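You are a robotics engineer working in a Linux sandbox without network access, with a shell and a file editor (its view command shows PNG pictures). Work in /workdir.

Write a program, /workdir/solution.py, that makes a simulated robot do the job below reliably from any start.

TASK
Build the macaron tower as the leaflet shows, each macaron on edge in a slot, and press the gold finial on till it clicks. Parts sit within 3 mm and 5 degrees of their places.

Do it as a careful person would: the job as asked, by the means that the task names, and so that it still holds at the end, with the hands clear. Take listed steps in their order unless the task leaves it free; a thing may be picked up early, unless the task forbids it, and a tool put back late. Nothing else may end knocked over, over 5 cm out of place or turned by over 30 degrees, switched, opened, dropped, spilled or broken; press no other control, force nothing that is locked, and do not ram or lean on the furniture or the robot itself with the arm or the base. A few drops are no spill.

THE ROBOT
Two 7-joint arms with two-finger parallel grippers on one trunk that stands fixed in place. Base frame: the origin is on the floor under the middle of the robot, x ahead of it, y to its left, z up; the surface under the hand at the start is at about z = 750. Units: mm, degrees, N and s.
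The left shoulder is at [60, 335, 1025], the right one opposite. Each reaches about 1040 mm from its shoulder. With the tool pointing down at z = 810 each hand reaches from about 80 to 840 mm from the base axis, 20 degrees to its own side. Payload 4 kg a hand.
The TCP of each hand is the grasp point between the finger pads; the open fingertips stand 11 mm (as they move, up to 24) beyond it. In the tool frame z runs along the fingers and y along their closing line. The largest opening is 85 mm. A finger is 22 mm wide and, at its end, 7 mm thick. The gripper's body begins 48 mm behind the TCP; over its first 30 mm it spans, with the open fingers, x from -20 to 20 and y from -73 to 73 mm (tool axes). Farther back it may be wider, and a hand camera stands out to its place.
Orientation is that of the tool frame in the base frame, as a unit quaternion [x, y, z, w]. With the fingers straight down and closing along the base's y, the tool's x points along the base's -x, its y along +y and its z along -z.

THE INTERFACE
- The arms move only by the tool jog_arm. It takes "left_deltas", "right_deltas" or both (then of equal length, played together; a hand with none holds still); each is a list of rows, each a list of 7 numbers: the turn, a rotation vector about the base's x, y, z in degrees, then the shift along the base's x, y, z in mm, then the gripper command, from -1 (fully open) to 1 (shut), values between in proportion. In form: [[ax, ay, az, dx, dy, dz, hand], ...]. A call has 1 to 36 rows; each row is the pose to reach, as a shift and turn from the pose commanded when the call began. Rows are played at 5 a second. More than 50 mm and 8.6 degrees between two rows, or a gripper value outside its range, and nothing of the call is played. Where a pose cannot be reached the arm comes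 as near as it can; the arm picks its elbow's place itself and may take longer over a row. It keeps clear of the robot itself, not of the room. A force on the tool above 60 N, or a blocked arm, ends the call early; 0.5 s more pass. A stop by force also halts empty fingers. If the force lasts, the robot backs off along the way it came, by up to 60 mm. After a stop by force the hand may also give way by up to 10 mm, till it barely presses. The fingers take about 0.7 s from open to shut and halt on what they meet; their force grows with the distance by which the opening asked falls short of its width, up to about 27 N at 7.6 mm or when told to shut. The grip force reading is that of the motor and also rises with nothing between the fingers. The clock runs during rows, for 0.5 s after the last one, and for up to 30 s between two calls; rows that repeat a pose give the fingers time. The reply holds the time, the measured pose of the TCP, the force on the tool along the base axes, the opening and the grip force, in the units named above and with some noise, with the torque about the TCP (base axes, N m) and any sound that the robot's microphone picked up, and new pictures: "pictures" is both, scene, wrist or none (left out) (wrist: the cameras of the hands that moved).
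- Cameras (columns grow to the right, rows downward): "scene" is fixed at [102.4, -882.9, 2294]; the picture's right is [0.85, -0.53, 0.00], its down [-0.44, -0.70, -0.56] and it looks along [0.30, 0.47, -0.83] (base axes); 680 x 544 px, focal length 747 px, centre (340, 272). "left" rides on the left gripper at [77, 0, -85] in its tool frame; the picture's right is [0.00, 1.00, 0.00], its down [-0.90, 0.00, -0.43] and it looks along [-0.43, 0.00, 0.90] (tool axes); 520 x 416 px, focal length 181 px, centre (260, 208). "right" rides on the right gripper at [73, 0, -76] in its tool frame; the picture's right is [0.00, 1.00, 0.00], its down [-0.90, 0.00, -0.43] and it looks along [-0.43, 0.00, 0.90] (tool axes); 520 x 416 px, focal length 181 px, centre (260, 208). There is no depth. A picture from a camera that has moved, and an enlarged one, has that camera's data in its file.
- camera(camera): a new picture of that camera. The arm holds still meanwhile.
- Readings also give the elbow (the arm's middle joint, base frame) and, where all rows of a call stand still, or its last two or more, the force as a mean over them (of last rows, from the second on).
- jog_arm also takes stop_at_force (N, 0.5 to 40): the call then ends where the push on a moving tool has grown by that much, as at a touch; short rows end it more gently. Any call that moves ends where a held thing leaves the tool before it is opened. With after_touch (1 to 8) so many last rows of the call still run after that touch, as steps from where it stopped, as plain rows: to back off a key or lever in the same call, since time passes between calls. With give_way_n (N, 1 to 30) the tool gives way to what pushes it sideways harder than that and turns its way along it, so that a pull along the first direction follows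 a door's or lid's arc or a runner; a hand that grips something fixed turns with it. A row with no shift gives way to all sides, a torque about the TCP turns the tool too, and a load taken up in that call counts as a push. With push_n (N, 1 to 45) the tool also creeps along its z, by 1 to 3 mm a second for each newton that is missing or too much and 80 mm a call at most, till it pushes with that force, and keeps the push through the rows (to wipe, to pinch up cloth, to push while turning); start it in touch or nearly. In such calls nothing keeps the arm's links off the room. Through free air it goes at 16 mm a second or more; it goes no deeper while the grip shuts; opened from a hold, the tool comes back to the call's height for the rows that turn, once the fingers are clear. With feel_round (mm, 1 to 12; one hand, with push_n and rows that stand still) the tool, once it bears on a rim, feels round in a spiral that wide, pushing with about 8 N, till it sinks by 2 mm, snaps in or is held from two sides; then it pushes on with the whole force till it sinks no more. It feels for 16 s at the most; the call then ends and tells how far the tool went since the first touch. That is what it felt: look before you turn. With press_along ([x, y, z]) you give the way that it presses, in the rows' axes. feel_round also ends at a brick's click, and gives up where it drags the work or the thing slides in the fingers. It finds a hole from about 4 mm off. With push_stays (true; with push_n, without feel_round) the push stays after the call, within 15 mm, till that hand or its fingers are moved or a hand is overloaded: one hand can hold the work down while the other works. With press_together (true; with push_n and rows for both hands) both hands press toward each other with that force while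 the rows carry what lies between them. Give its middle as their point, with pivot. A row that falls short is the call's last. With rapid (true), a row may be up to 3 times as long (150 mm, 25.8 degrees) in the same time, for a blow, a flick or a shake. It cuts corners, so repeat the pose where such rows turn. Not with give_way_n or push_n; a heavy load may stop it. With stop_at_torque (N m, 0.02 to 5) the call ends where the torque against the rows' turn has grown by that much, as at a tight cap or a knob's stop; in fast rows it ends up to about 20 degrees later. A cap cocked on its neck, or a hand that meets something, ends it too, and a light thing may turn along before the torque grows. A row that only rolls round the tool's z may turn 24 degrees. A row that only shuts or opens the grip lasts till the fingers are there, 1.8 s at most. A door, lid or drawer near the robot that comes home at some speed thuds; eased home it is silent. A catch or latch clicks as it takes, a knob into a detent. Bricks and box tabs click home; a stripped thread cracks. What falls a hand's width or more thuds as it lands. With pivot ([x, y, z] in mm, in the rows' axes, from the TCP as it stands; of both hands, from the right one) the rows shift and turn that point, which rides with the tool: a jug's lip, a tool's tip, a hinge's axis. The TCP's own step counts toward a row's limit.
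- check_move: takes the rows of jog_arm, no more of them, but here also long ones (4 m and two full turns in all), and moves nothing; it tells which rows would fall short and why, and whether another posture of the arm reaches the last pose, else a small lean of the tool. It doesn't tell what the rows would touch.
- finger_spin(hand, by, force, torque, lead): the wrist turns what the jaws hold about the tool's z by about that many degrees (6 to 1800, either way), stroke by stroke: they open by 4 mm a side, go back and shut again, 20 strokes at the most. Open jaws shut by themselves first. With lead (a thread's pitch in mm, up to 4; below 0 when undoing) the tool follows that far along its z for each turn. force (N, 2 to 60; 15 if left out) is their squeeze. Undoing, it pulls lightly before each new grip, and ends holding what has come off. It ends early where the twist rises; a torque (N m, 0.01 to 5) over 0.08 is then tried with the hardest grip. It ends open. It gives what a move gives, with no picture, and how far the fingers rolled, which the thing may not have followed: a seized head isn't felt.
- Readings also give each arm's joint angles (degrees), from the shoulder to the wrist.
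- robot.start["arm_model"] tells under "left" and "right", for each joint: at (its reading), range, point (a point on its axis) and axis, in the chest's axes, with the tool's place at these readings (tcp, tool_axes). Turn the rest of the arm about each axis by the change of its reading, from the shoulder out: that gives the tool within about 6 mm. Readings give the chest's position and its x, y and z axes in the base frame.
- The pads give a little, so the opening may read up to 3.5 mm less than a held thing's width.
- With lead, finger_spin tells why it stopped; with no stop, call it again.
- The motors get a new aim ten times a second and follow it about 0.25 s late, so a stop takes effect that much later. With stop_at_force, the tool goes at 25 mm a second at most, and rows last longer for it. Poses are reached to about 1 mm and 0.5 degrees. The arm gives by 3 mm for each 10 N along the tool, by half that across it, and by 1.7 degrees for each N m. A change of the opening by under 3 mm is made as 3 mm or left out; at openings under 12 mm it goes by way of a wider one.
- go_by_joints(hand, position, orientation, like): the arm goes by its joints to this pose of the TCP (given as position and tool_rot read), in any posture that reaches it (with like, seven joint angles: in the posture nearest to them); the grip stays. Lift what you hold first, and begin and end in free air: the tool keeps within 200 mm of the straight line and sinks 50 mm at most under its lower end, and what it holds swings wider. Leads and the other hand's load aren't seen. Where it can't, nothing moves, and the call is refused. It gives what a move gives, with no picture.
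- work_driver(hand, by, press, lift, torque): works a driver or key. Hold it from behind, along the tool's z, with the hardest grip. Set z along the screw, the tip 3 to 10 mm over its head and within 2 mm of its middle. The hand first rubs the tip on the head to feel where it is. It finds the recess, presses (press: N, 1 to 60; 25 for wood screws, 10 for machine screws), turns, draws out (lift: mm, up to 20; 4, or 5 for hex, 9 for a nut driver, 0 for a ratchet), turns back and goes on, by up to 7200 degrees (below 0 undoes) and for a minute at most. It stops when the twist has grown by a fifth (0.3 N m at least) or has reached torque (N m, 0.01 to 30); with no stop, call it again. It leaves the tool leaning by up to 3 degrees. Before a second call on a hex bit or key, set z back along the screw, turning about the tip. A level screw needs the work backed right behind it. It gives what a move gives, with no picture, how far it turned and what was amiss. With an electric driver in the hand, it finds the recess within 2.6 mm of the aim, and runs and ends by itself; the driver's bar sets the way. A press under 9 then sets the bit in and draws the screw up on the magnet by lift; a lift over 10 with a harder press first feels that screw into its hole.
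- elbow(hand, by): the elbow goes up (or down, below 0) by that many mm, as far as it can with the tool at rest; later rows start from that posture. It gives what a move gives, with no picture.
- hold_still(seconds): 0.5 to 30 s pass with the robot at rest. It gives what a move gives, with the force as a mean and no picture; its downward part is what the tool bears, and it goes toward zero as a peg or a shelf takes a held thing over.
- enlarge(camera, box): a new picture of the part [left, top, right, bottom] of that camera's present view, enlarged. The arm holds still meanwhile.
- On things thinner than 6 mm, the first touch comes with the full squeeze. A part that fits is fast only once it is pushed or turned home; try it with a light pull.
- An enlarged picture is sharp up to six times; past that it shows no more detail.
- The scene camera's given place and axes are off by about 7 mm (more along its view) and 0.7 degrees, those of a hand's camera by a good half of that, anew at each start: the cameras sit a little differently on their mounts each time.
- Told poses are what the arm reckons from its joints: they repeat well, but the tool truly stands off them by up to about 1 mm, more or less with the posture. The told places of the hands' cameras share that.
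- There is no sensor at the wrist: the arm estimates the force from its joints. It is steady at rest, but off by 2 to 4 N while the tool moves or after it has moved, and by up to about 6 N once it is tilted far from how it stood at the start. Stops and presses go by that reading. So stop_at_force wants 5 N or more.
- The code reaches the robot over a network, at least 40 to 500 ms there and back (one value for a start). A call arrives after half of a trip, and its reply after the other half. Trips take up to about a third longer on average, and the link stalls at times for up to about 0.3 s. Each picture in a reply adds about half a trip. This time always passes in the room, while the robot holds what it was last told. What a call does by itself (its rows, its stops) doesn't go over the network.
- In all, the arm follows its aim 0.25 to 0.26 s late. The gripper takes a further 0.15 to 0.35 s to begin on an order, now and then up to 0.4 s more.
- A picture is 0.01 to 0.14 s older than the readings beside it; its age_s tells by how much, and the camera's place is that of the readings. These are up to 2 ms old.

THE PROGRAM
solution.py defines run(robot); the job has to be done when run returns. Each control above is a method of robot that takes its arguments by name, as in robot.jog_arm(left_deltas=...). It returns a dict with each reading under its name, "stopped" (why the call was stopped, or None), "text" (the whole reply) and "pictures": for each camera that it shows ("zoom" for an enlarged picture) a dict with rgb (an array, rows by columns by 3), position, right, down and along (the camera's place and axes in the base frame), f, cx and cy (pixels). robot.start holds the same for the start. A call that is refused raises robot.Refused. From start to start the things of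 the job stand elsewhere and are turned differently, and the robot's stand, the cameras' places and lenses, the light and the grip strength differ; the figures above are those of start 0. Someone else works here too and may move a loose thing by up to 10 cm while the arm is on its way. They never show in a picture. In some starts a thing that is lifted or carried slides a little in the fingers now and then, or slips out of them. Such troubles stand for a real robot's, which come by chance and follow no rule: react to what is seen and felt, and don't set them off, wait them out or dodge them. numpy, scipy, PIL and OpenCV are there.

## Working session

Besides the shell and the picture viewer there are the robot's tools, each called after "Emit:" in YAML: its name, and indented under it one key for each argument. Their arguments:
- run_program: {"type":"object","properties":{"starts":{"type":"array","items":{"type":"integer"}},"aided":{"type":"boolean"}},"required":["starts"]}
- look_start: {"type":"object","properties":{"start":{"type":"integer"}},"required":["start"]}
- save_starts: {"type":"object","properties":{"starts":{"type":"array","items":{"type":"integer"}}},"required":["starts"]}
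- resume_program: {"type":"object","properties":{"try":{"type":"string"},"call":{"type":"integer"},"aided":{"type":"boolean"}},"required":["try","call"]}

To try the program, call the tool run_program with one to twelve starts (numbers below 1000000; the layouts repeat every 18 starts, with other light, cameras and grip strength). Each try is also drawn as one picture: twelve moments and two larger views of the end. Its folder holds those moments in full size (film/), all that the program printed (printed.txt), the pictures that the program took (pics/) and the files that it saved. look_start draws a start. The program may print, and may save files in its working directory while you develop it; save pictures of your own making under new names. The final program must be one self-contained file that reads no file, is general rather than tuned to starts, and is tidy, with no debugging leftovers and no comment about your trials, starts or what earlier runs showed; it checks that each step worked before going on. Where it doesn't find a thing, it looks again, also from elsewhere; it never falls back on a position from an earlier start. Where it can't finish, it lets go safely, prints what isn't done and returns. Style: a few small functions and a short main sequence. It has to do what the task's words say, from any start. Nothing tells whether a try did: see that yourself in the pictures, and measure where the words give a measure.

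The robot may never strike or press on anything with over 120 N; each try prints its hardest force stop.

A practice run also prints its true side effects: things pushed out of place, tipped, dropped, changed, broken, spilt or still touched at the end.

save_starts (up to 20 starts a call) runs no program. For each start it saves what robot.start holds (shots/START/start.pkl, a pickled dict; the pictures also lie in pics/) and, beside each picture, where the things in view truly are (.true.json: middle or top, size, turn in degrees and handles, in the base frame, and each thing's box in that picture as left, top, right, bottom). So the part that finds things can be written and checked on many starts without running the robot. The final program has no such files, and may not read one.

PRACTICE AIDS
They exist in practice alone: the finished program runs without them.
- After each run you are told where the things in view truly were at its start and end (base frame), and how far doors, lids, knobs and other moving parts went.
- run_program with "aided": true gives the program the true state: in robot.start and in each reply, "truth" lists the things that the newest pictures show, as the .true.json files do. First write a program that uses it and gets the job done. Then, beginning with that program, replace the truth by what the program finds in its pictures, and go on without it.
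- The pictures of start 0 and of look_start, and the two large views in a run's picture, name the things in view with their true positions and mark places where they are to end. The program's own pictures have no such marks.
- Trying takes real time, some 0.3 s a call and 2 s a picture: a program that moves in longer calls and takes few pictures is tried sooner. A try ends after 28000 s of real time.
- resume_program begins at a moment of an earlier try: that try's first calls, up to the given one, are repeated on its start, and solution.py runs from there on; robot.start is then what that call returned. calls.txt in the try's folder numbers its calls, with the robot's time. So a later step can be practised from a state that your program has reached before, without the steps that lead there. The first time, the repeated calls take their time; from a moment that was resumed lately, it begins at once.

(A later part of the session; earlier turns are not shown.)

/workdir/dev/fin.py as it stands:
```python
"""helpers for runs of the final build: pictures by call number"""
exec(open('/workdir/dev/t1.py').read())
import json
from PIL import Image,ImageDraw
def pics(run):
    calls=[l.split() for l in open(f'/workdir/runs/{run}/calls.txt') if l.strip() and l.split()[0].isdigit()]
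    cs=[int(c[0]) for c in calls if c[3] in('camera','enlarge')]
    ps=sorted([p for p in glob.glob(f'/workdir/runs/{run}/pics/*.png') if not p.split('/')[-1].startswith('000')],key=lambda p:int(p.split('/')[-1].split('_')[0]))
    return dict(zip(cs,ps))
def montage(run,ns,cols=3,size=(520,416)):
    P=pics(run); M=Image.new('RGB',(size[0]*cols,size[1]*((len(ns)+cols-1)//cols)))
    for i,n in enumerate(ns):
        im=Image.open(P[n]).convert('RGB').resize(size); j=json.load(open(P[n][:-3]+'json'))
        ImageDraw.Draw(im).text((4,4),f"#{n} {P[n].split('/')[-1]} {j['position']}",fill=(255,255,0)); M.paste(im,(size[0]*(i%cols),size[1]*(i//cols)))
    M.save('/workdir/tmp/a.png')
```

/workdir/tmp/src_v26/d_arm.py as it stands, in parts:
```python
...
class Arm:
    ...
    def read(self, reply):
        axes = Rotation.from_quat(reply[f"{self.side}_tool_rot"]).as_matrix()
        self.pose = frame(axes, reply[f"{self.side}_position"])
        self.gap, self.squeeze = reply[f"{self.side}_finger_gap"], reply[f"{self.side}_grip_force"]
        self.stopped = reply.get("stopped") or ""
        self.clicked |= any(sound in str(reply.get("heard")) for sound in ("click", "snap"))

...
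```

View /workdir/tmp/ends.png

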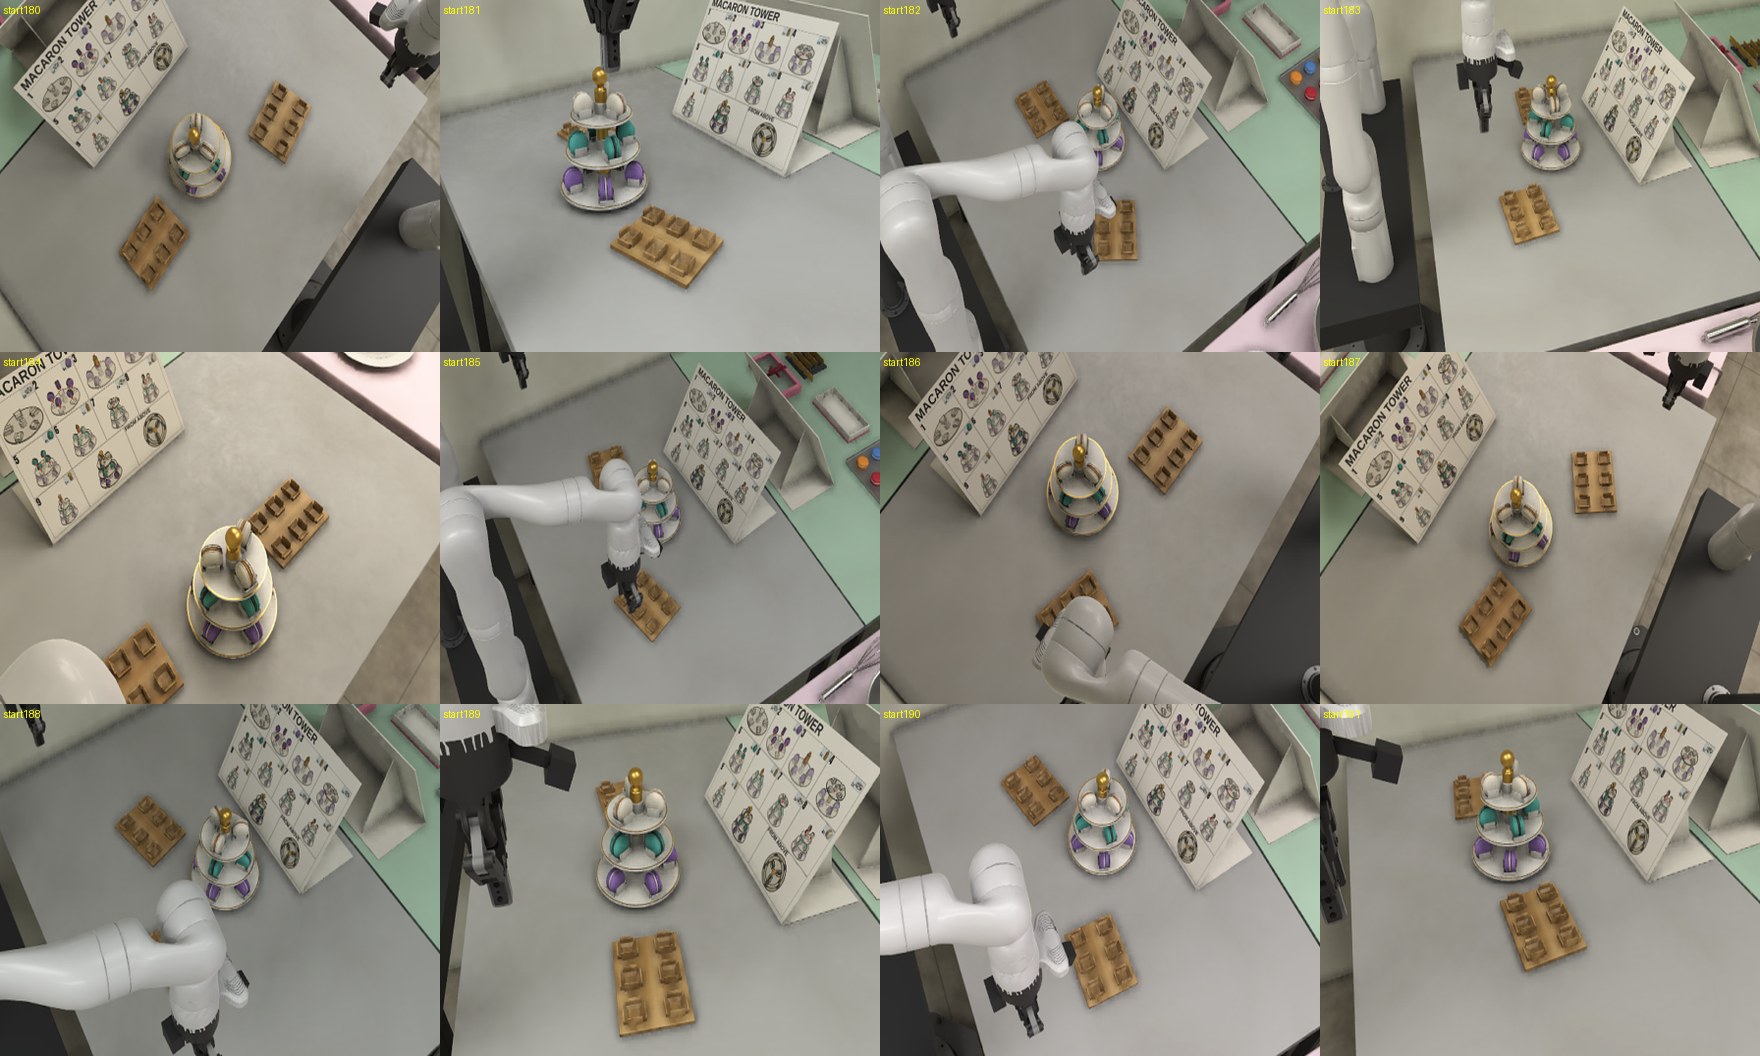

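View /workdir/tmp/full.png

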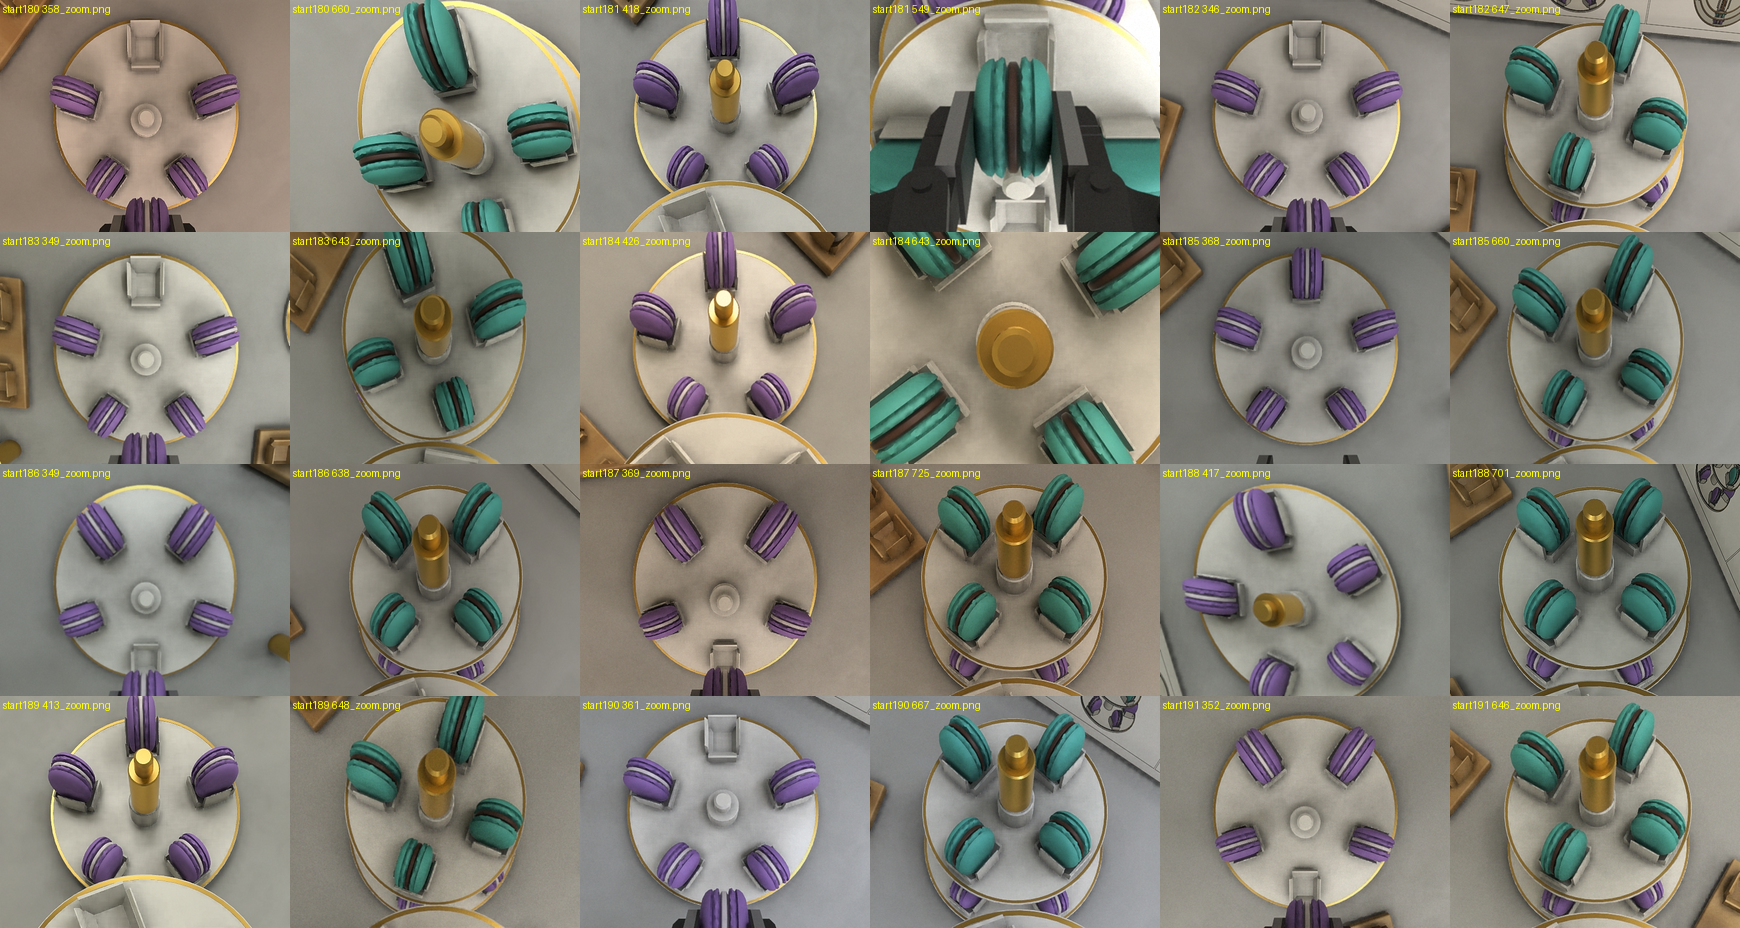

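Emit:
run_program:
  starts: [192,193,194,195,196,197,7031,8042,9053,10064,11075,12086]

```text
start 192: the program ran to its end; ended at 929 s after 803 calls; force stops 0; side effects: none; picture: runs/048_start192/film.png
truly, at the start (base frame, mm): tower base middle [662.0, -8.0, 773.0], turned 102.0 degrees; tower column middle [707.0, 394.0, 776.0], turned -32.0 degrees; large tier middle [858.0, 271.0, 768.0], turned -84.0 degrees; tower column middle [599.0, -386.0, 776.0], turned 95.0 degrees; small tier middle [853.0, -297.0, 768.0], turned -86.0 degrees; purple macaron middle [627.0, 272.0, 780.0], turned 2.0 degrees; purple macaron middle [612.0, -234.0, 780.0], turned -1.0 degrees; purple macaron middle [706.0, 160.0, 780.0], turned 2.0 degrees; purple macaron middle [687.0, -177.0, 780.0], turned -1.0 degrees; purple macaron middle [632.0, 156.0, 780.0], turned 2.0 degrees; teal macaron middle [686.0, -235.0, 780.0], turned -1.0 degrees; teal macaron middle [630.0, 214.0, 780.0], turned 2.0 degrees; teal macaron middle [701.0, 275.0, 780.0], turned 2.0 degrees; teal macaron middle [612.0, -292.0, 780.0], turned -1.0 degrees; white macaron middle [613.0, -176.0, 780.0], turned -1.0 degrees; white macaron middle [703.0, 218.0, 780.0], turned 2.0 degrees
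truly, at the end (base frame, mm): tower base middle [662.0, -8.0, 773.0], turned 102.0 degrees; large tier middle [662.0, -8.0, 842.0], turned -114.0 degrees; small tier middle [663.0, -7.0, 906.0], turned -113.0 degrees; purple macaron middle [697.0, -67.0, 784.0], turned -60.0 degrees; purple macaron middle [616.0, -59.0, 784.0], turned 48.0 degrees; purple macaron middle [598.0, 21.0, 784.0], turned -24.0 degrees; teal macaron middle [641.0, -56.0, 848.0], turned 66.0 degrees; teal macaron middle [711.0, -28.0, 848.0], turned -24.0 degrees; white macaron middle [667.0, -48.0, 912.0], turned 97.0 degrees; white macaron middle [625.0, 10.0, 912.0], turned -23.0 degrees; white macaron middle [694.0, 16.0, 912.0], turned 37.0 degrees; tower finial middle [663.0, -7.0, 941.0], turned -82.0 degrees; macaron rack middle [649.0, -236.0, 763.0], turned -91.0 degrees
The tower is built.

start 193: the program ran to its end; ended at 1277 s after 818 calls; force stops 0; side effects: none; picture: runs/048_start193/film.png
truly, at the start (base frame, mm): tower base middle [723.0, 44.0, 773.0], turned -94.0 degrees; tower column middle [742.0, 447.0, 776.0], turned -145.0 degrees; large tier middle [769.0, 264.0, 768.0], turned -73.0 degrees; tower column middle [456.0, -285.0, 776.0], turned -122.0 degrees; small tier middle [800.0, -151.0, 768.0], turned 173.0 degrees; purple macaron middle [498.0, 237.0, 780.0], turned -5.0 degrees; purple macaron middle [604.0, -193.0, 780.0], turned 3.0 degrees; purple macaron middle [562.0, 115.0, 780.0], turned -5.0 degrees; purple macaron middle [675.0, -132.0, 780.0], turned 3.0 degrees; purple macaron middle [489.0, 121.0, 780.0], turned -5.0 degrees; teal macaron middle [678.0, -190.0, 780.0], turned 3.0 degrees; teal macaron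 middle [493.0, 179.0, 780.0], turned -5.0 degrees; teal macaron middle [572.0, 231.0, 780.0], turned -5.0 degrees; teal macaron middle [607.0, -251.0, 780.0], turned 3.0 degrees; white macaron middle [601.0, -135.0, 780.0], turned 3.0 degrees; white macaron middle [567.0, 173.0, 780.0], turned -5.0 degrees
truly, at the end (base frame, mm): tower base middle [723.0, 44.0, 773.0], turned -94.0 degrees; large tier middle [724.0, 44.0, 842.0], turned -93.0 degrees; small tier middle [724.0, 43.0, 906.0], turned 145.0 degrees; purple macaron middle [707.0, 111.0, 784.0], turned -76.0 degrees; purple macaron middle [783.0, 82.0, 784.0], turned 32.0 degrees; purple macaron middle [776.0, 0.0, 784.0], turned -40.0 degrees; purple macaron middle [697.0, -22.0, 784.0], turned 68.0 degrees; purple macaron middle [655.0, 48.0, 784.0], turned -4.0 degrees; teal macaron middle [669.0, 47.0, 848.0], turned -3.0 degrees; teal macaron middle [726.0, 99.0, 848.0], turned 87.0 degrees; teal macaron middle [778.0, 40.0, 848.0], turned -3.0 degrees; teal macaron middle [721.0, -9.0, 848.0], turned -93.0 degrees; white macaron middle [683.0, 47.0, 912.0], turned -5.0 degrees; white macaron middle [742.0, 5.0, 912.0], turned -64.0 degrees; white macaron middle [748.0, 77.0, 912.0], turned 55.0 degrees; tower finial middle [724.0, 43.0, 941.0], turned 68.0 degrees
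The tower is built.

start 194: the program ran to its end; ended at 1173 s after 825 calls; force stops 0; side effects: none; picture: runs/048_start194/film.png
truly, at the start (base frame, mm): tower base middle [689.0, 98.0, 773.0], turned -92.0 degrees; tower column middle [466.0, 397.0, 776.0], turned -176.0 degrees; large tier middle [795.0, 369.0, 768.0], turned -93.0 degrees; tower column middle [809.0, -108.0, 776.0], turned 68.0 degrees; small tier middle [859.0, -227.0, 768.0], turned 166.0 degrees; purple macaron middle [550.0, 361.0, 780.0], turned 0.0 degrees; purple macaron middle [545.0, -119.0, 780.0], turned -33.0 degrees; purple macaron middle [623.0, 244.0, 780.0], turned 0.0 degrees; purple macaron middle [639.0, -111.0, 780.0], turned -33.0 degrees; purple macaron middle [549.0, 245.0, 780.0], turned 0.0 degrees; teal macaron middle [607.0, -159.0, 780.0], turned -33.0 degrees; teal macaron middle [549.0, 303.0, 780.0], turned 0.0 degrees; teal macaron middle [624.0, 360.0, 780.0], turned 0.0 degrees; teal macaron middle [513.0, -167.0, 780.0], turned -33.0 degrees; white macaron middle [577.0, -70.0, 780.0], turned -33.0 degrees; white macaron middle [623.0, 302.0, 780.0], turned 0.0 degrees
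truly, at the end (base frame, mm): tower base middle [689.0, 98.0, 773.0], turned -92.0 degrees; large tier middle [689.0, 98.0, 842.0], turned -92.0 degrees; small tier middle [689.0, 98.0, 906.0], turned 148.0 degrees; purple macaron middle [746.0, 136.0, 784.0], turned 34.0 degrees; purple macaron middle [669.0, 166.0, 784.0], turned -74.0 degrees; purple macaron middle [618.0, 100.0, 784.0], turned -2.0 degrees; teal macaron middle [633.0, 99.0, 848.0], turned -2.0 degrees; teal macaron middle [691.0, 153.0, 848.0], turned 88.0 degrees; teal macaron middle [686.0, 42.0, 848.0], turned 88.0 degrees; white macaron middle [708.0, 64.0, 912.0], turned -62.0 degrees; white macaron middle [650.0, 100.0, 912.0], turned -2.0 degrees; white macaron middle [710.0, 131.0, 912.0], turned 58.0 degrees; tower finial middle [689.0, 98.0, 941.0], turned 147.0 degrees; macaron rack middle [586.0, 302.0, 763.0], turned -90.0 degrees; macaron rack middle [575.0, -140.0, 763.0], turned -124.0 degrees
The tower is built.

start 195: the program ran to its end; ended at 1246 s after 885 calls; force stops 0; side effects: none; picture: runs/048_start195/film.png
truly, at the start (base frame, mm): tower base middle [604.0, -4.0, 773.0], turned -89.0 degrees; tower column middle [627.0, 381.0, 776.0], turned 87.0 degrees; large tier middle [779.0, 303.0, 768.0], turned -4.0 degrees; tower column middle [679.0, -404.0, 776.0], turned 68.0 degrees; small tier middle [823.0, -389.0, 768.0], turned -87.0 degrees; purple macaron middle [518.0, 301.0, 780.0], turned -11.0 degrees; purple macaron middle [495.0, -233.0, 780.0], turned -4.0 degrees; purple macaron middle [569.0, 173.0, 780.0], turned -11.0 degrees; purple macaron middle [573.0, -181.0, 780.0], turned -4.0 degrees; purple macaron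 middle [497.0, 187.0, 780.0], turned -11.0 degrees; teal macaron middle [569.0, -239.0, 780.0], turned -4.0 degrees; teal macaron middle [507.0, 244.0, 780.0], turned -11.0 degrees; teal macaron middle [591.0, 287.0, 780.0], turned -11.0 degrees; teal macaron middle [491.0, -291.0, 780.0], turned -4.0 degrees; white macaron middle [499.0, -175.0, 780.0], turned -4.0 degrees; white macaron middle [580.0, 230.0, 780.0], turned -11.0 degrees
truly, at the end (base frame, mm): tower base middle [604.0, -4.0, 773.0], turned -89.0 degrees; large tier middle [604.0, -5.0, 842.0], turned -90.0 degrees; small tier middle [605.0, -4.0, 906.0], turned -88.0 degrees; purple macaron middle [534.0, -5.0, 784.0], turned 0.0 degrees; purple macaron middle [582.0, 62.0, 784.0], turned -72.0 degrees; purple macaron middle [584.0, -71.0, 784.0], turned 73.0 degrees; teal macaron middle [550.0, -6.0, 848.0], turned 0.0 degrees; teal macaron middle [603.0, 48.0, 848.0], turned -90.0 degrees; teal macaron middle [605.0, -59.0, 848.0], turned 91.0 degrees; white macaron middle [566.0, -6.0, 912.0], turned 2.0 degrees; white macaron middle [626.0, -40.0, 912.0], turned -58.0 degrees; white macaron middle [623.0, 30.0, 912.0], turned 62.0 degrees; tower finial middle [605.0, -4.0, 941.0], turned -127.0 degrees; macaron rack middle [532.0, -236.0, 763.0], turned -94.0 degrees; macaron rack middle [544.0, 237.0, 763.0], turned -101.0 degrees
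Trying again: the column is not where it was.
The tower is built.

start 196: the program ran to its end; ended at 1186 s after 784 calls; force stops 0; side effects: none; picture: runs/048_start196/film.png
truly, at the start (base frame, mm): tower base middle [634.0, 98.0, 773.0], turned -179.0 degrees; tower column middle [549.0, 517.0, 776.0], turned -121.0 degrees; large tier middle [796.0, 486.0, 768.0], turned 113.0 degrees; tower column middle [554.0, -343.0, 776.0], turned -42.0 degrees; small tier middle [787.0, -286.0, 768.0], turned -176.0 degrees; purple macaron middle [504.0, 390.0, 780.0], turned 2.0 degrees; purple macaron middle [577.0, -154.0, 780.0], turned -12.0 degrees; purple macaron middle [583.0, 277.0, 780.0], turned 2.0 degrees; purple macaron middle [661.0, -113.0, 780.0], turned -12.0 degrees; purple macaron middle [509.0, 274.0, 780.0], turned 2.0 degrees; teal macaron middle [649.0, -169.0, 780.0], turned -12.0 degrees; teal macaron middle [507.0, 332.0, 780.0], turned 2.0 degrees; teal macaron middle [578.0, 393.0, 780.0], turned 2.0 degrees; teal macaron middle [565.0, -211.0, 780.0], turned -12.0 degrees; white macaron middle [588.0, -98.0, 780.0], turned -12.0 degrees; white macaron middle [581.0, 335.0, 780.0], turned 2.0 degrees
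truly, at the end (base frame, mm): tower base middle [634.0, 98.0, 773.0], turned -179.0 degrees; tower column middle [634.0, 98.0, 810.0], turned 7.0 degrees; large tier middle [634.0, 98.0, 842.0], turned 73.0 degrees; tower column middle [634.0, 98.0, 874.0], turned 160.0 degrees; small tier middle [635.0, 99.0, 906.0], turned -107.0 degrees; purple macaron middle [677.0, 41.0, 784.0], turned -53.0 degrees; purple macaron middle [569.0, 119.0, 784.0], turned -17.0 degrees; purple macaron middle [702.0, 121.0, 784.0], turned 19.0 degrees; purple macaron middle [595.0, 42.0, 784.0], turned 55.0 degrees; purple macaron middle [633.0, 169.0, 784.0], turned -89.0 degrees; teal macaron middle [650.0, 151.0, 848.0], turned 73.0 degrees; teal macaron middle [583.0, 113.0, 848.0], turned -17.0 degrees; teal macaron middle [687.0, 81.0, 848.0], turned -17.0 degrees; teal macaron middle [619.0, 47.0, 848.0], turned 73.0 degrees; white macaron middle [643.0, 58.0, 912.0], turned -77.0 degrees; white macaron middle [598.0, 111.0, 912.0], turned -17.0 degrees
The tower is built.

start 197: the program ran to its end; ended at 1000 s after 818 calls; force stops 0; side effects: none; picture: runs/048_start197/film.png
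truly, at the start (base frame, mm): tower base middle [620.0, -69.0, 773.0], turned -97.0 degrees; tower column middle [611.0, 333.0, 776.0], turned -94.0 degrees; large tier middle [747.0, 226.0, 768.0], turned -92.0 degrees; tower column middle [515.0, -443.0, 776.0], turned 3.0 degrees; small tier middle [777.0, -396.0, 768.0], turned -124.0 degrees; purple macaron middle [470.0, 195.0, 780.0], turned 28.0 degrees; purple macaron middle [487.0, -299.0, 780.0], turned -1.0 degrees; purple macaron middle [590.0, 127.0, 780.0], turned 28.0 degrees; purple macaron middle [561.0, -242.0, 780.0], turned -1.0 degrees; purple macaron middle [524.0, 93.0, 780.0], turned 28.0 degrees; teal macaron middle [561.0, -300.0, 780.0], turned -1.0 degrees; teal macaron middle [497.0, 144.0, 780.0], turned 28.0 degrees; teal macaron middle [535.0, 230.0, 780.0], turned 28.0 degrees; teal macaron middle [486.0, -357.0, 780.0], turned -1.0 degrees; white macaron middle [487.0, -241.0, 780.0], turned -1.0 degrees; white macaron middle [562.0, 179.0, 780.0], turned 28.0 degrees
truly, at the end (base frame, mm): tower base middle [620.0, -69.0, 773.0], turned -97.0 degrees; large tier middle [620.0, -69.0, 842.0], turned -97.0 degrees; small tier middle [621.0, -69.0, 906.0], turned -98.0 degrees; purple macaron middle [551.0, -60.0, 784.0], turned -7.0 degrees; purple macaron middle [590.0, -133.0, 784.0], turned 64.0 degrees; purple macaron middle [607.0, -2.0, 784.0], turned -79.0 degrees; purple macaron middle [682.0, -35.0, 784.0], turned 29.0 degrees; teal macaron middle [675.0, -75.0, 848.0], turned -7.0 degrees; teal macaron middle [626.0, -17.0, 848.0], turned -97.0 degrees; teal macaron middle [565.0, -63.0, 848.0], turned -7.0 degrees; white macaron middle [582.0, -64.0, 912.0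], turned -7.0 degrees; white macaron middle [636.0, -105.0, 912.0], turned -68.0 degrees; white macaron middle [646.0, -36.0, 912.0], turned 52.0 degrees; tower finial middle [621.0, -69.0, 941.0], turned 75.0 degrees; macaron rack middle [524.0, -299.0, 763.0], turned -91.0 degrees; macaron rack middle [530.0, 161.0, 763.0], turned -62.0 degrees
The tower is built.

start 7031: the program ran to its end; ended at 1147 s after 866 calls; force stops 0; side effects: none; picture: runs/048_start7031/film.png
truly, at the start (base frame, mm): tower base middle [696.0, 36.0, 773.0], turned -92.0 degrees; tower column middle [814.0, 424.0, 776.0], turned -82.0 degrees; large tier middle [857.0, 292.0, 768.0], turned -89.0 degrees; tower column middle [666.0, -437.0, 776.0], turned 85.0 degrees; small tier middle [867.0, -319.0, 768.0], turned 2.0 degrees; purple macaron middle [644.0, 343.0, 780.0], turned -10.0 degrees; purple macaron middle [653.0, -180.0, 780.0], turned 0.0 degrees; purple macaron middle [697.0, 216.0, 780.0], turned -10.0 degrees; purple macaron middle [727.0, -122.0, 780.0], turned 0.0 degrees; purple macaron middle [624.0, 229.0, 780.0], turned -10.0 degrees; teal macaron middle [727.0, -180.0, 780.0], turned 0.0 degrees; teal macaron middle [634.0, 286.0, 780.0], turned -10.0 degrees; teal macaron middle [717.0, 331.0, 780.0], turned -10.0 degrees; teal macaron middle [653.0, -238.0, 780.0], turned 0.0 degrees; white macaron middle [653.0, -122.0, 780.0], turned 0.0 degrees; white macaron middle [707.0, 274.0, 780.0], turned -10.0 degrees
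truly, at the end (base frame, mm): tower base middle [696.0, 36.0, 773.0], turned -92.0 degrees; large tier middle [696.0, 36.0, 842.0], turned -92.0 degrees; small tier middle [697.0, 36.0, 906.0], turned 28.0 degrees; purple macaron middle [627.0, 39.0, 784.0], turned -2.0 degrees; purple macaron middle [671.0, -31.0, 784.0], turned 70.0 degrees; purple macaron middle [751.0, -6.0, 784.0], turned -39.0 degrees; purple macaron middle [753.0, 74.0, 784.0], turned 34.0 degrees; purple macaron middle [677.0, 102.0, 784.0], turned -74.0 degrees; teal macaron middle [695.0, -19.0, 848.0], turned 88.0 degrees; teal macaron middle [698.0, 91.0, 848.0], turned -92.0 degrees; teal macaron middle [643.0, 38.0, 848.0], turned -1.0 degrees; white macaron middle [656.0, 38.0, 912.0], turned -2.0 degrees; white macaron middle [715.0, 2.0, 912.0], turned -62.0 degrees; white macaron middle [718.0, 70.0, 912.0], turned 59.0 degrees; tower finial middle [697.0, 36.0, 941.0], turned 12.0 degrees; macaron rack middle [670.0, 280.0, 763.0], turned -100.0 degrees
Trying again: the fingers missed the small tier.
The tower is built.

start 8042: the program ran to its end; ended at 1324 s after 896 calls; force stops 0; side effects: none; picture: runs/048_start8042/film.png
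truly, at the start (base frame, mm): tower base middle [689.0, 98.0, 773.0], turned -92.0 degrees; tower column middle [466.0, 397.0, 776.0], turned -176.0 degrees; large tier middle [795.0, 369.0, 768.0], turned -93.0 degrees; tower column middle [809.0, -107.0, 776.0], turned 68.0 degrees; small tier middle [859.0, -227.0, 768.0], turned 166.0 degrees; purple macaron middle [550.0, 361.0, 780.0], turned 0.0 degrees; purple macaron middle [545.0, -119.0, 780.0], turned -33.0 degrees; purple macaron middle [623.0, 244.0, 780.0], turned 0.0 degrees; purple macaron middle [639.0, -111.0, 780.0], turned -33.0 degrees; purple macaron middle [549.0, 245.0, 780.0], turned 0.0 degrees; teal macaron middle [607.0, -159.0, 780.0], turned -33.0 degrees; teal macaron middle [549.0, 303.0, 780.0], turned 0.0 degrees; teal macaron middle [624.0, 360.0, 780.0], turned 0.0 degrees; teal macaron middle [513.0, -167.0, 780.0], turned -33.0 degrees; white macaron middle [577.0, -70.0, 780.0], turned -33.0 degrees; white macaron middle [623.0, 302.0, 780.0], turned 0.0 degrees
truly, at the end (base frame, mm): tower base middle [689.0, 98.0, 773.0], turned -92.0 degrees; large tier middle [689.0, 99.0, 842.0], turned -93.0 degrees; small tier middle [690.0, 98.0, 906.0], turned 148.0 degrees; purple macaron middle [743.0, 57.0, 784.0], turned -38.0 degrees; purple macaron middle [619.0, 101.0, 784.0], turned -2.0 degrees; purple macaron middle [664.0, 31.0, 784.0], turned 70.0 degrees; purple macaron middle [669.0, 166.0, 784.0], turned -75.0 degrees; teal macaron middle [686.0, 45.0, 848.0], turned 86.0 degrees; teal macaron middle [693.0, 152.0, 848.0], turned -93.0 degrees; teal macaron middle [742.0, 97.0, 848.0], turned -3.0 degrees; teal macaron middle [634.0, 101.0, 848.0], turned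 -3.0 degrees; white macaron middle [708.0, 63.0, 912.0], turned -62.0 degrees; white macaron middle [651.0, 100.0, 912.0], turned -2.0 degrees; white macaron middle [711.0, 132.0, 912.0], turned 57.0 degrees; tower finial middle [690.0, 98.0, 941.0], turned -153.0 degrees; macaron rack middle [586.0, 303.0, 763.0], turned -91.0 degrees
Trying again: the finial slipped out of the fingers.
The tower is built.

start 9053: the program ran to its end; ended at 1171 s after 895 calls; force stops 0; side effects: none; picture: runs/048_start9053/film.png
truly, at the start (base frame, mm): tower base middle [620.0, -69.0, 773.0], turned -97.0 degrees; tower column middle [611.0, 333.0, 776.0], turned -94.0 degrees; large tier middle [747.0, 226.0, 768.0], turned -92.0 degrees; tower column middle [515.0, -443.0, 776.0], turned 4.0 degrees; small tier middle [777.0, -396.0, 768.0], turned -124.0 degrees; purple macaron middle [470.0, 195.0, 780.0], turned 28.0 degrees; purple macaron middle [487.0, -299.0, 780.0], turned -1.0 degrees; purple macaron middle [590.0, 128.0, 780.0], turned 28.0 degrees; purple macaron middle [561.0, -242.0, 780.0], turned -1.0 degrees; purple macaron middle [524.0, 93.0, 780.0], turned 28.0 degrees; teal macaron middle [561.0, -300.0, 780.0], turned -1.0 degrees; teal macaron middle [497.0, 144.0, 780.0], turned 28.0 degrees; teal macaron middle [535.0, 230.0, 780.0], turned 28.0 degrees; teal macaron middle [486.0, -357.0, 780.0], turned -1.0 degrees; white macaron middle [487.0, -241.0, 780.0], turned -1.0 degrees; white macaron middle [562.0, 179.0, 780.0], turned 28.0 degrees
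truly, at the end (base frame, mm): tower base middle [616.0, -71.0, 773.0], turned -97.0 degrees; large tier middle [616.0, -71.0, 842.0], turned -96.0 degrees; small tier middle [617.0, -72.0, 906.0], turned -95.0 degrees; purple macaron middle [603.0, -4.0, 784.0], turned -79.0 degrees; purple macaron middle [668.0, -120.0, 784.0], turned -43.0 degrees; purple macaron middle [546.0, -63.0, 784.0], turned -6.0 degrees; purple macaron middle [678.0, -37.0, 784.0], turned 29.0 degrees; purple macaron middle [586.0, -135.0, 784.0], turned 64.0 degrees; teal macaron middle [610.0, -124.0, 848.0], turned 84.0 degrees; teal macaron middle [563.0, -66.0, 848.0], turned -6.0 degrees; teal macaron middle [622.0, -19.0, 848.0], turned -96.0 degrees; teal macaron middle [671.0, -78.0, 848.0], turned -6.0 degrees; white macaron middle [578.0, -69.0, 912.0], turned -5.0 degrees; white macaron middle [633.0, -107.0, 912.0], turned -65.0 degrees; white macaron middle [640.0, -38.0, 912.0], turned 55.0 degrees; tower finial middle [617.0, -72.0, 941.0], turned 76.0 degrees
The tower is built.

start 10064: the program ran to its end; ended at 1308 s after 921 calls; force stops 0; side effects: none; picture: runs/048_start10064/film.png
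truly, at the start (base frame, mm): tower base middle [690.0, 49.0, 773.0], turned -176.0 degrees; tower column middle [523.0, 388.0, 776.0], turned 75.0 degrees; large tier middle [833.0, 389.0, 768.0], turned 18.0 degrees; tower column middle [402.0, -264.0, 776.0], turned -7.0 degrees; small tier middle [854.0, -261.0, 768.0], turned 154.0 degrees; purple macaron middle [553.0, 318.0, 780.0], turned 0.0 degrees; purple macaron middle [557.0, -190.0, 780.0], turned -33.0 degrees; purple macaron middle [627.0, 202.0, 780.0], turned 0.0 degrees; purple macaron middle [650.0, -181.0, 780.0], turned -33.0 degrees; purple macaron middle [553.0, 202.0, 780.0], turned 0.0 degrees; teal macaron middle [619.0, -229.0, 780.0], turned -33.0 degrees; teal macaron middle [553.0, 260.0, 780.0], turned 0.0 degrees; teal macaron middle [627.0, 318.0, 780.0], turned 0.0 degrees; teal macaron middle [525.0, -238.0, 780.0], turned -33.0 degrees; white macaron middle [588.0, -141.0, 780.0], turned -33.0 degrees; white macaron middle [627.0, 260.0, 780.0], turned 0.0 degrees
truly, at the end (base frame, mm): tower base middle [690.0, 49.0, 773.0], turned -176.0 degrees; large tier middle [690.0, 49.0, 842.0], turned -14.0 degrees; small tier middle [691.0, 48.0, 906.0], turned 142.0 degrees; purple macaron middle [623.0, 66.0, 784.0], turned -14.0 degrees; purple macaron middle [734.0, -4.0, 784.0], turned -50.0 degrees; teal macaron middle [639.0, 61.0, 848.0], turned -14.0 degrees; teal macaron middle [677.0, -5.0, 848.0], turned 76.0 degrees; white macaron middle [715.0, 79.0, 912.0], turned 53.0 degrees; white macaron middle [704.0, 12.0, 912.0], turned -68.0 degrees; white macaron middle [652.0, 53.0, 912.0], turned 172.0 degrees; tower finial middle [691.0, 48.0, 941.0], turned -97.0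 degrees; macaron rack middle [590.0, 260.0, 763.0], turned -90.0 degrees; macaron rack middle [588.0, -210.0, 763.0], turned -123.0 degrees
Trying again: the white macaron is not in its place.
The tower is built.

start 11075: the program ran to its end; ended at 956 s after 778 calls; force stops 0; side effects: none; picture: runs/048_start11075/film.png
truly, at the start (base frame, mm): tower base middle [649.0, 0.0, 773.0], turned -86.0 degrees; tower column middle [478.0, 115.0, 776.0], turned 92.0 degrees; large tier middle [807.0, 357.0, 768.0], turned 156.0 degrees; tower column middle [727.0, -179.0, 776.0], turned -166.0 degrees; small tier middle [774.0, -359.0, 768.0], turned 1.0 degrees; purple macaron middle [569.0, 290.0, 780.0], turned -10.0 degrees; purple macaron middle [464.0, -243.0, 780.0], turned 18.0 degrees; purple macaron middle [621.0, 163.0, 780.0], turned -10.0 degrees; purple macaron middle [516.0, -165.0, 780.0], turned 18.0 degrees; purple macaron middle [548.0, 176.0, 780.0], turned -10.0 degrees; teal macaron middle [534.0, -221.0, 780.0], turned 18.0 degrees; teal macaron middle [558.0, 233.0, 780.0], turned -10.0 degrees; teal macaron middle [642.0, 277.0, 780.0], turned -10.0 degrees; teal macaron middle [481.0, -298.0, 780.0], turned 18.0 degrees; white macaron middle [446.0, -188.0, 780.0], turned 18.0 degrees; white macaron middle [631.0, 220.0, 780.0], turned -10.0 degrees
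truly, at the end (base frame, mm): tower base middle [649.0, 0.0, 773.0], turned -86.0 degrees; large tier middle [649.0, -1.0, 842.0], turned 94.0 degrees; small tier middle [650.0, -1.0, 906.0], turned 34.0 degrees; purple macaron middle [580.0, -4.0, 784.0], turned 4.0 degrees; purple macaron middle [633.0, -66.0, 784.0], turned 76.0 degrees; purple macaron middle [707.0, -36.0, 784.0], turned -32.0 degrees; teal macaron middle [654.0, -53.0, 848.0], turned 94.0 degrees; teal macaron middle [597.0, -5.0, 848.0], turned 4.0 degrees; teal macaron middle [702.0, 3.0, 848.0], turned 4.0 degrees; white macaron middle [667.0, 34.0, 912.0], turned 64.0 degrees; white macaron middle [671.0, -33.0, 912.0], turned -56.0 degrees; white macaron middle [609.0, -3.0, 912.0], turned 5.0 degrees; tower finial middle [650.0, -1.0, 941.0], turned -92.0 degrees; macaron rack middle [499.0, -232.0, 763.0], turned -72.0 degrees; macaron rack middle [595.0, 227.0, 763.0], turned -100.0 degrees
The tower is built.

start 12086: the program ran to its end; ended at 897 s after 792 calls; force stops 0; side effects: none; picture: runs/048_start12086/film.png
truly, at the start (base frame, mm): tower base middle [701.0, 37.0, 773.0], turned 82.0 degrees; tower column middle [410.0, 263.0, 776.0], turned -82.0 degrees; large tier middle [586.0, 476.0, 768.0], turned 12.0 degrees; tower column middle [592.0, -204.0, 776.0], turned -41.0 degrees; small tier middle [884.0, -275.0, 768.0], turned 98.0 degrees; purple macaron middle [536.0, 310.0, 780.0], turned 13.0 degrees; purple macaron middle [453.0, -69.0, 780.0], turned 9.0 degrees; purple macaron middle [635.0, 214.0, 780.0], turned 13.0 degrees; purple macaron middle [517.0, 0.0, 780.0], turned 9.0 degrees; purple macaron middle [563.0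, 197.0, 780.0], turned 13.0 degrees; teal macaron middle [526.0, -58.0, 780.0], turned 9.0 degrees; teal macaron middle [550.0, 254.0, 780.0], turned 13.0 degrees; teal macaron middle [608.0, 327.0, 780.0], turned 13.0 degrees; teal macaron middle [462.0, -127.0, 780.0], turned 9.0 degrees; white macaron middle [444.0, -12.0, 780.0], turned 9.0 degrees; white macaron middle [622.0, 271.0, 780.0], turned 13.0 degrees
truly, at the end (base frame, mm): tower base middle [701.0, 37.0, 773.0], turned 82.0 degrees; large tier middle [701.0, 37.0, 842.0], turned -62.0 degrees; small tier middle [702.0, 37.0, 906.0], turned 178.0 degrees; purple macaron middle [733.0, 101.0, 784.0], turned 64.0 degrees; purple macaron middle [640.0, 6.0, 784.0], turned 28.0 degrees; purple macaron middle [652.0, 85.0, 784.0], turned -44.0 degrees; teal macaron middle [749.0, 62.0, 848.0], turned 27.0 degrees; teal macaron middle [678.0, 84.0, 848.0], turned -62.0 degrees; teal macaron middle [654.0, 13.0, 848.0], turned 28.0 degrees; white macaron middle [705.0, 79.0, 912.0], turned 88.0 degrees; white macaron middle [737.0, 15.0, 912.0], turned -32.0 degrees; white macaron middle [668.0, 20.0, 912.0], turned 28.0 degrees; tower finial middle [702.0, 37.0, 941.0], turned 93.0 degrees; macaron rack middle [586.0, 262.0, 763.0], turned -77.0 degrees
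The tower is built.
```

```bash
cd /workdir && awk '$4!="enlarge" && $4!="hold_still" && $1>590 {printf "%s%s ", ($4=="camera"? $1":":""), substr($4,1,1)}' runs/048_start10064/calls.txt | fold -w 220; echo; echo; awk '$4!="enlarge" && $4!="hold_still" && $1>320 {printf "%s%s", ($4=="camera"? " "$1":":""), substr($4,1,1)}' runs/048_start9053/calls.txt | fold -w 220
```

```text
j 592:c j j j j j 599:c j g j 604:c 606:c j j 610:c j j j j j 617:c j g g j j 624:c j j j j j j j j 642:c j j 646:c 648:c j j 652:c j j j j j 659:c 661:c g g j j 667:c j j j j j j 679:c j j 683:c 685:c j j 689:c j j j j 
j 696:c 698:c g j j 703:c j j j j j j j j 721:c j j j 726:c 728:c j j 732:c j j j j j 739:c g g 743:c 745:c g 750:c g 761:c g g 774:c g 784:c g g 790:c g 800:c g 812:c g 822:c g j 830:c j g j j 836:c j j j j j j j j 854:
c j j 858:c 860:c j j 864:c j j j j j 871:c 873:c g g j j 879:c j j j j j 886:c j j 890:c 892:c j j 896:c j j 900:c j j j 905:c j g j j g j j j j j j j j g j 

j 322:c 324:cggjj 330:cjjjjj 337:cjj 341:c 343:cjj 347:cjjjj 353:cjjjj 359:cjjjj 365:cjjjj 371:cjjjj 377:cjjjj 383:cjjjj 389:cjjjj 395:cjjjjjj 403:cjjjjjgjj 413:cjjjjj 420:cjj 424:c 426:cjj 430:cjjjjj 437:cjggjj 444:cjjj
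jj 451:cjgj 456:c 458:cjj 462:cjjjjj 469:cjggjj 476:cjjjjjjjj 494:cjj 498:c 500:cjj 504:cjjjjj 511:c 513:cggjj 519:cjjjjjj 531:cjj 535:c 537:cjj 541:cjjjjj 548:c 550:cgjj 555:cjjjjjjjj 573:cjj 577:c 579:cjj 583:cjjjjj 59
0:c 592:cggjj 598:cjjjjjjjj 616:cjj 620:c 622:cjj 626:cjjjjj 633:c 635:cggjj 641:cjjjjj 648:cjj 652:c 654:cjj 658:cjjjjj 665:cjggjj 672:cjgjj 678:cjjjjj 685:cjgj 690:c 692:cjj 696:cjjjjj 703:cjgjj 709:cjjjjjj 721:cjj 725
:c 727:cjj 731:cjjjjj 738:c 740:cgjj 745:cjjjjjjjj 763:cjj 767:c 769:cjj 773:cjjjjj 780:c 782:cggjj 788:cjjjjjjjj 806:cjj 810:c 812:cjj 816:cjjjjj 823:c 825:cggjj 831:cjjjjj 838:cjjj 843:cjjjjjggjj 854:cjjjjj 861:cjj 865
:c 867:cjj 871:cjj 875:cjjj 880:cjgjjgjjjjjjjgj
```

```bash
cd /workdir && python3 - <<'E'
exec(open('/workdir/dev/fin.py').read())
montage('048_start10064',[660,697,704,722,727,729,733,740,744,746,837,874],4,(400,320))
E
cp tmp/a.png tmp/b.png; python3 - <<'E'
exec(open('/workdir/dev/fin.py').read())
montage('048_start9053',[331,338,342,344,348,354,372,396,404,414,421,425],4,(400,320))
E
```

```text
(no output)
```

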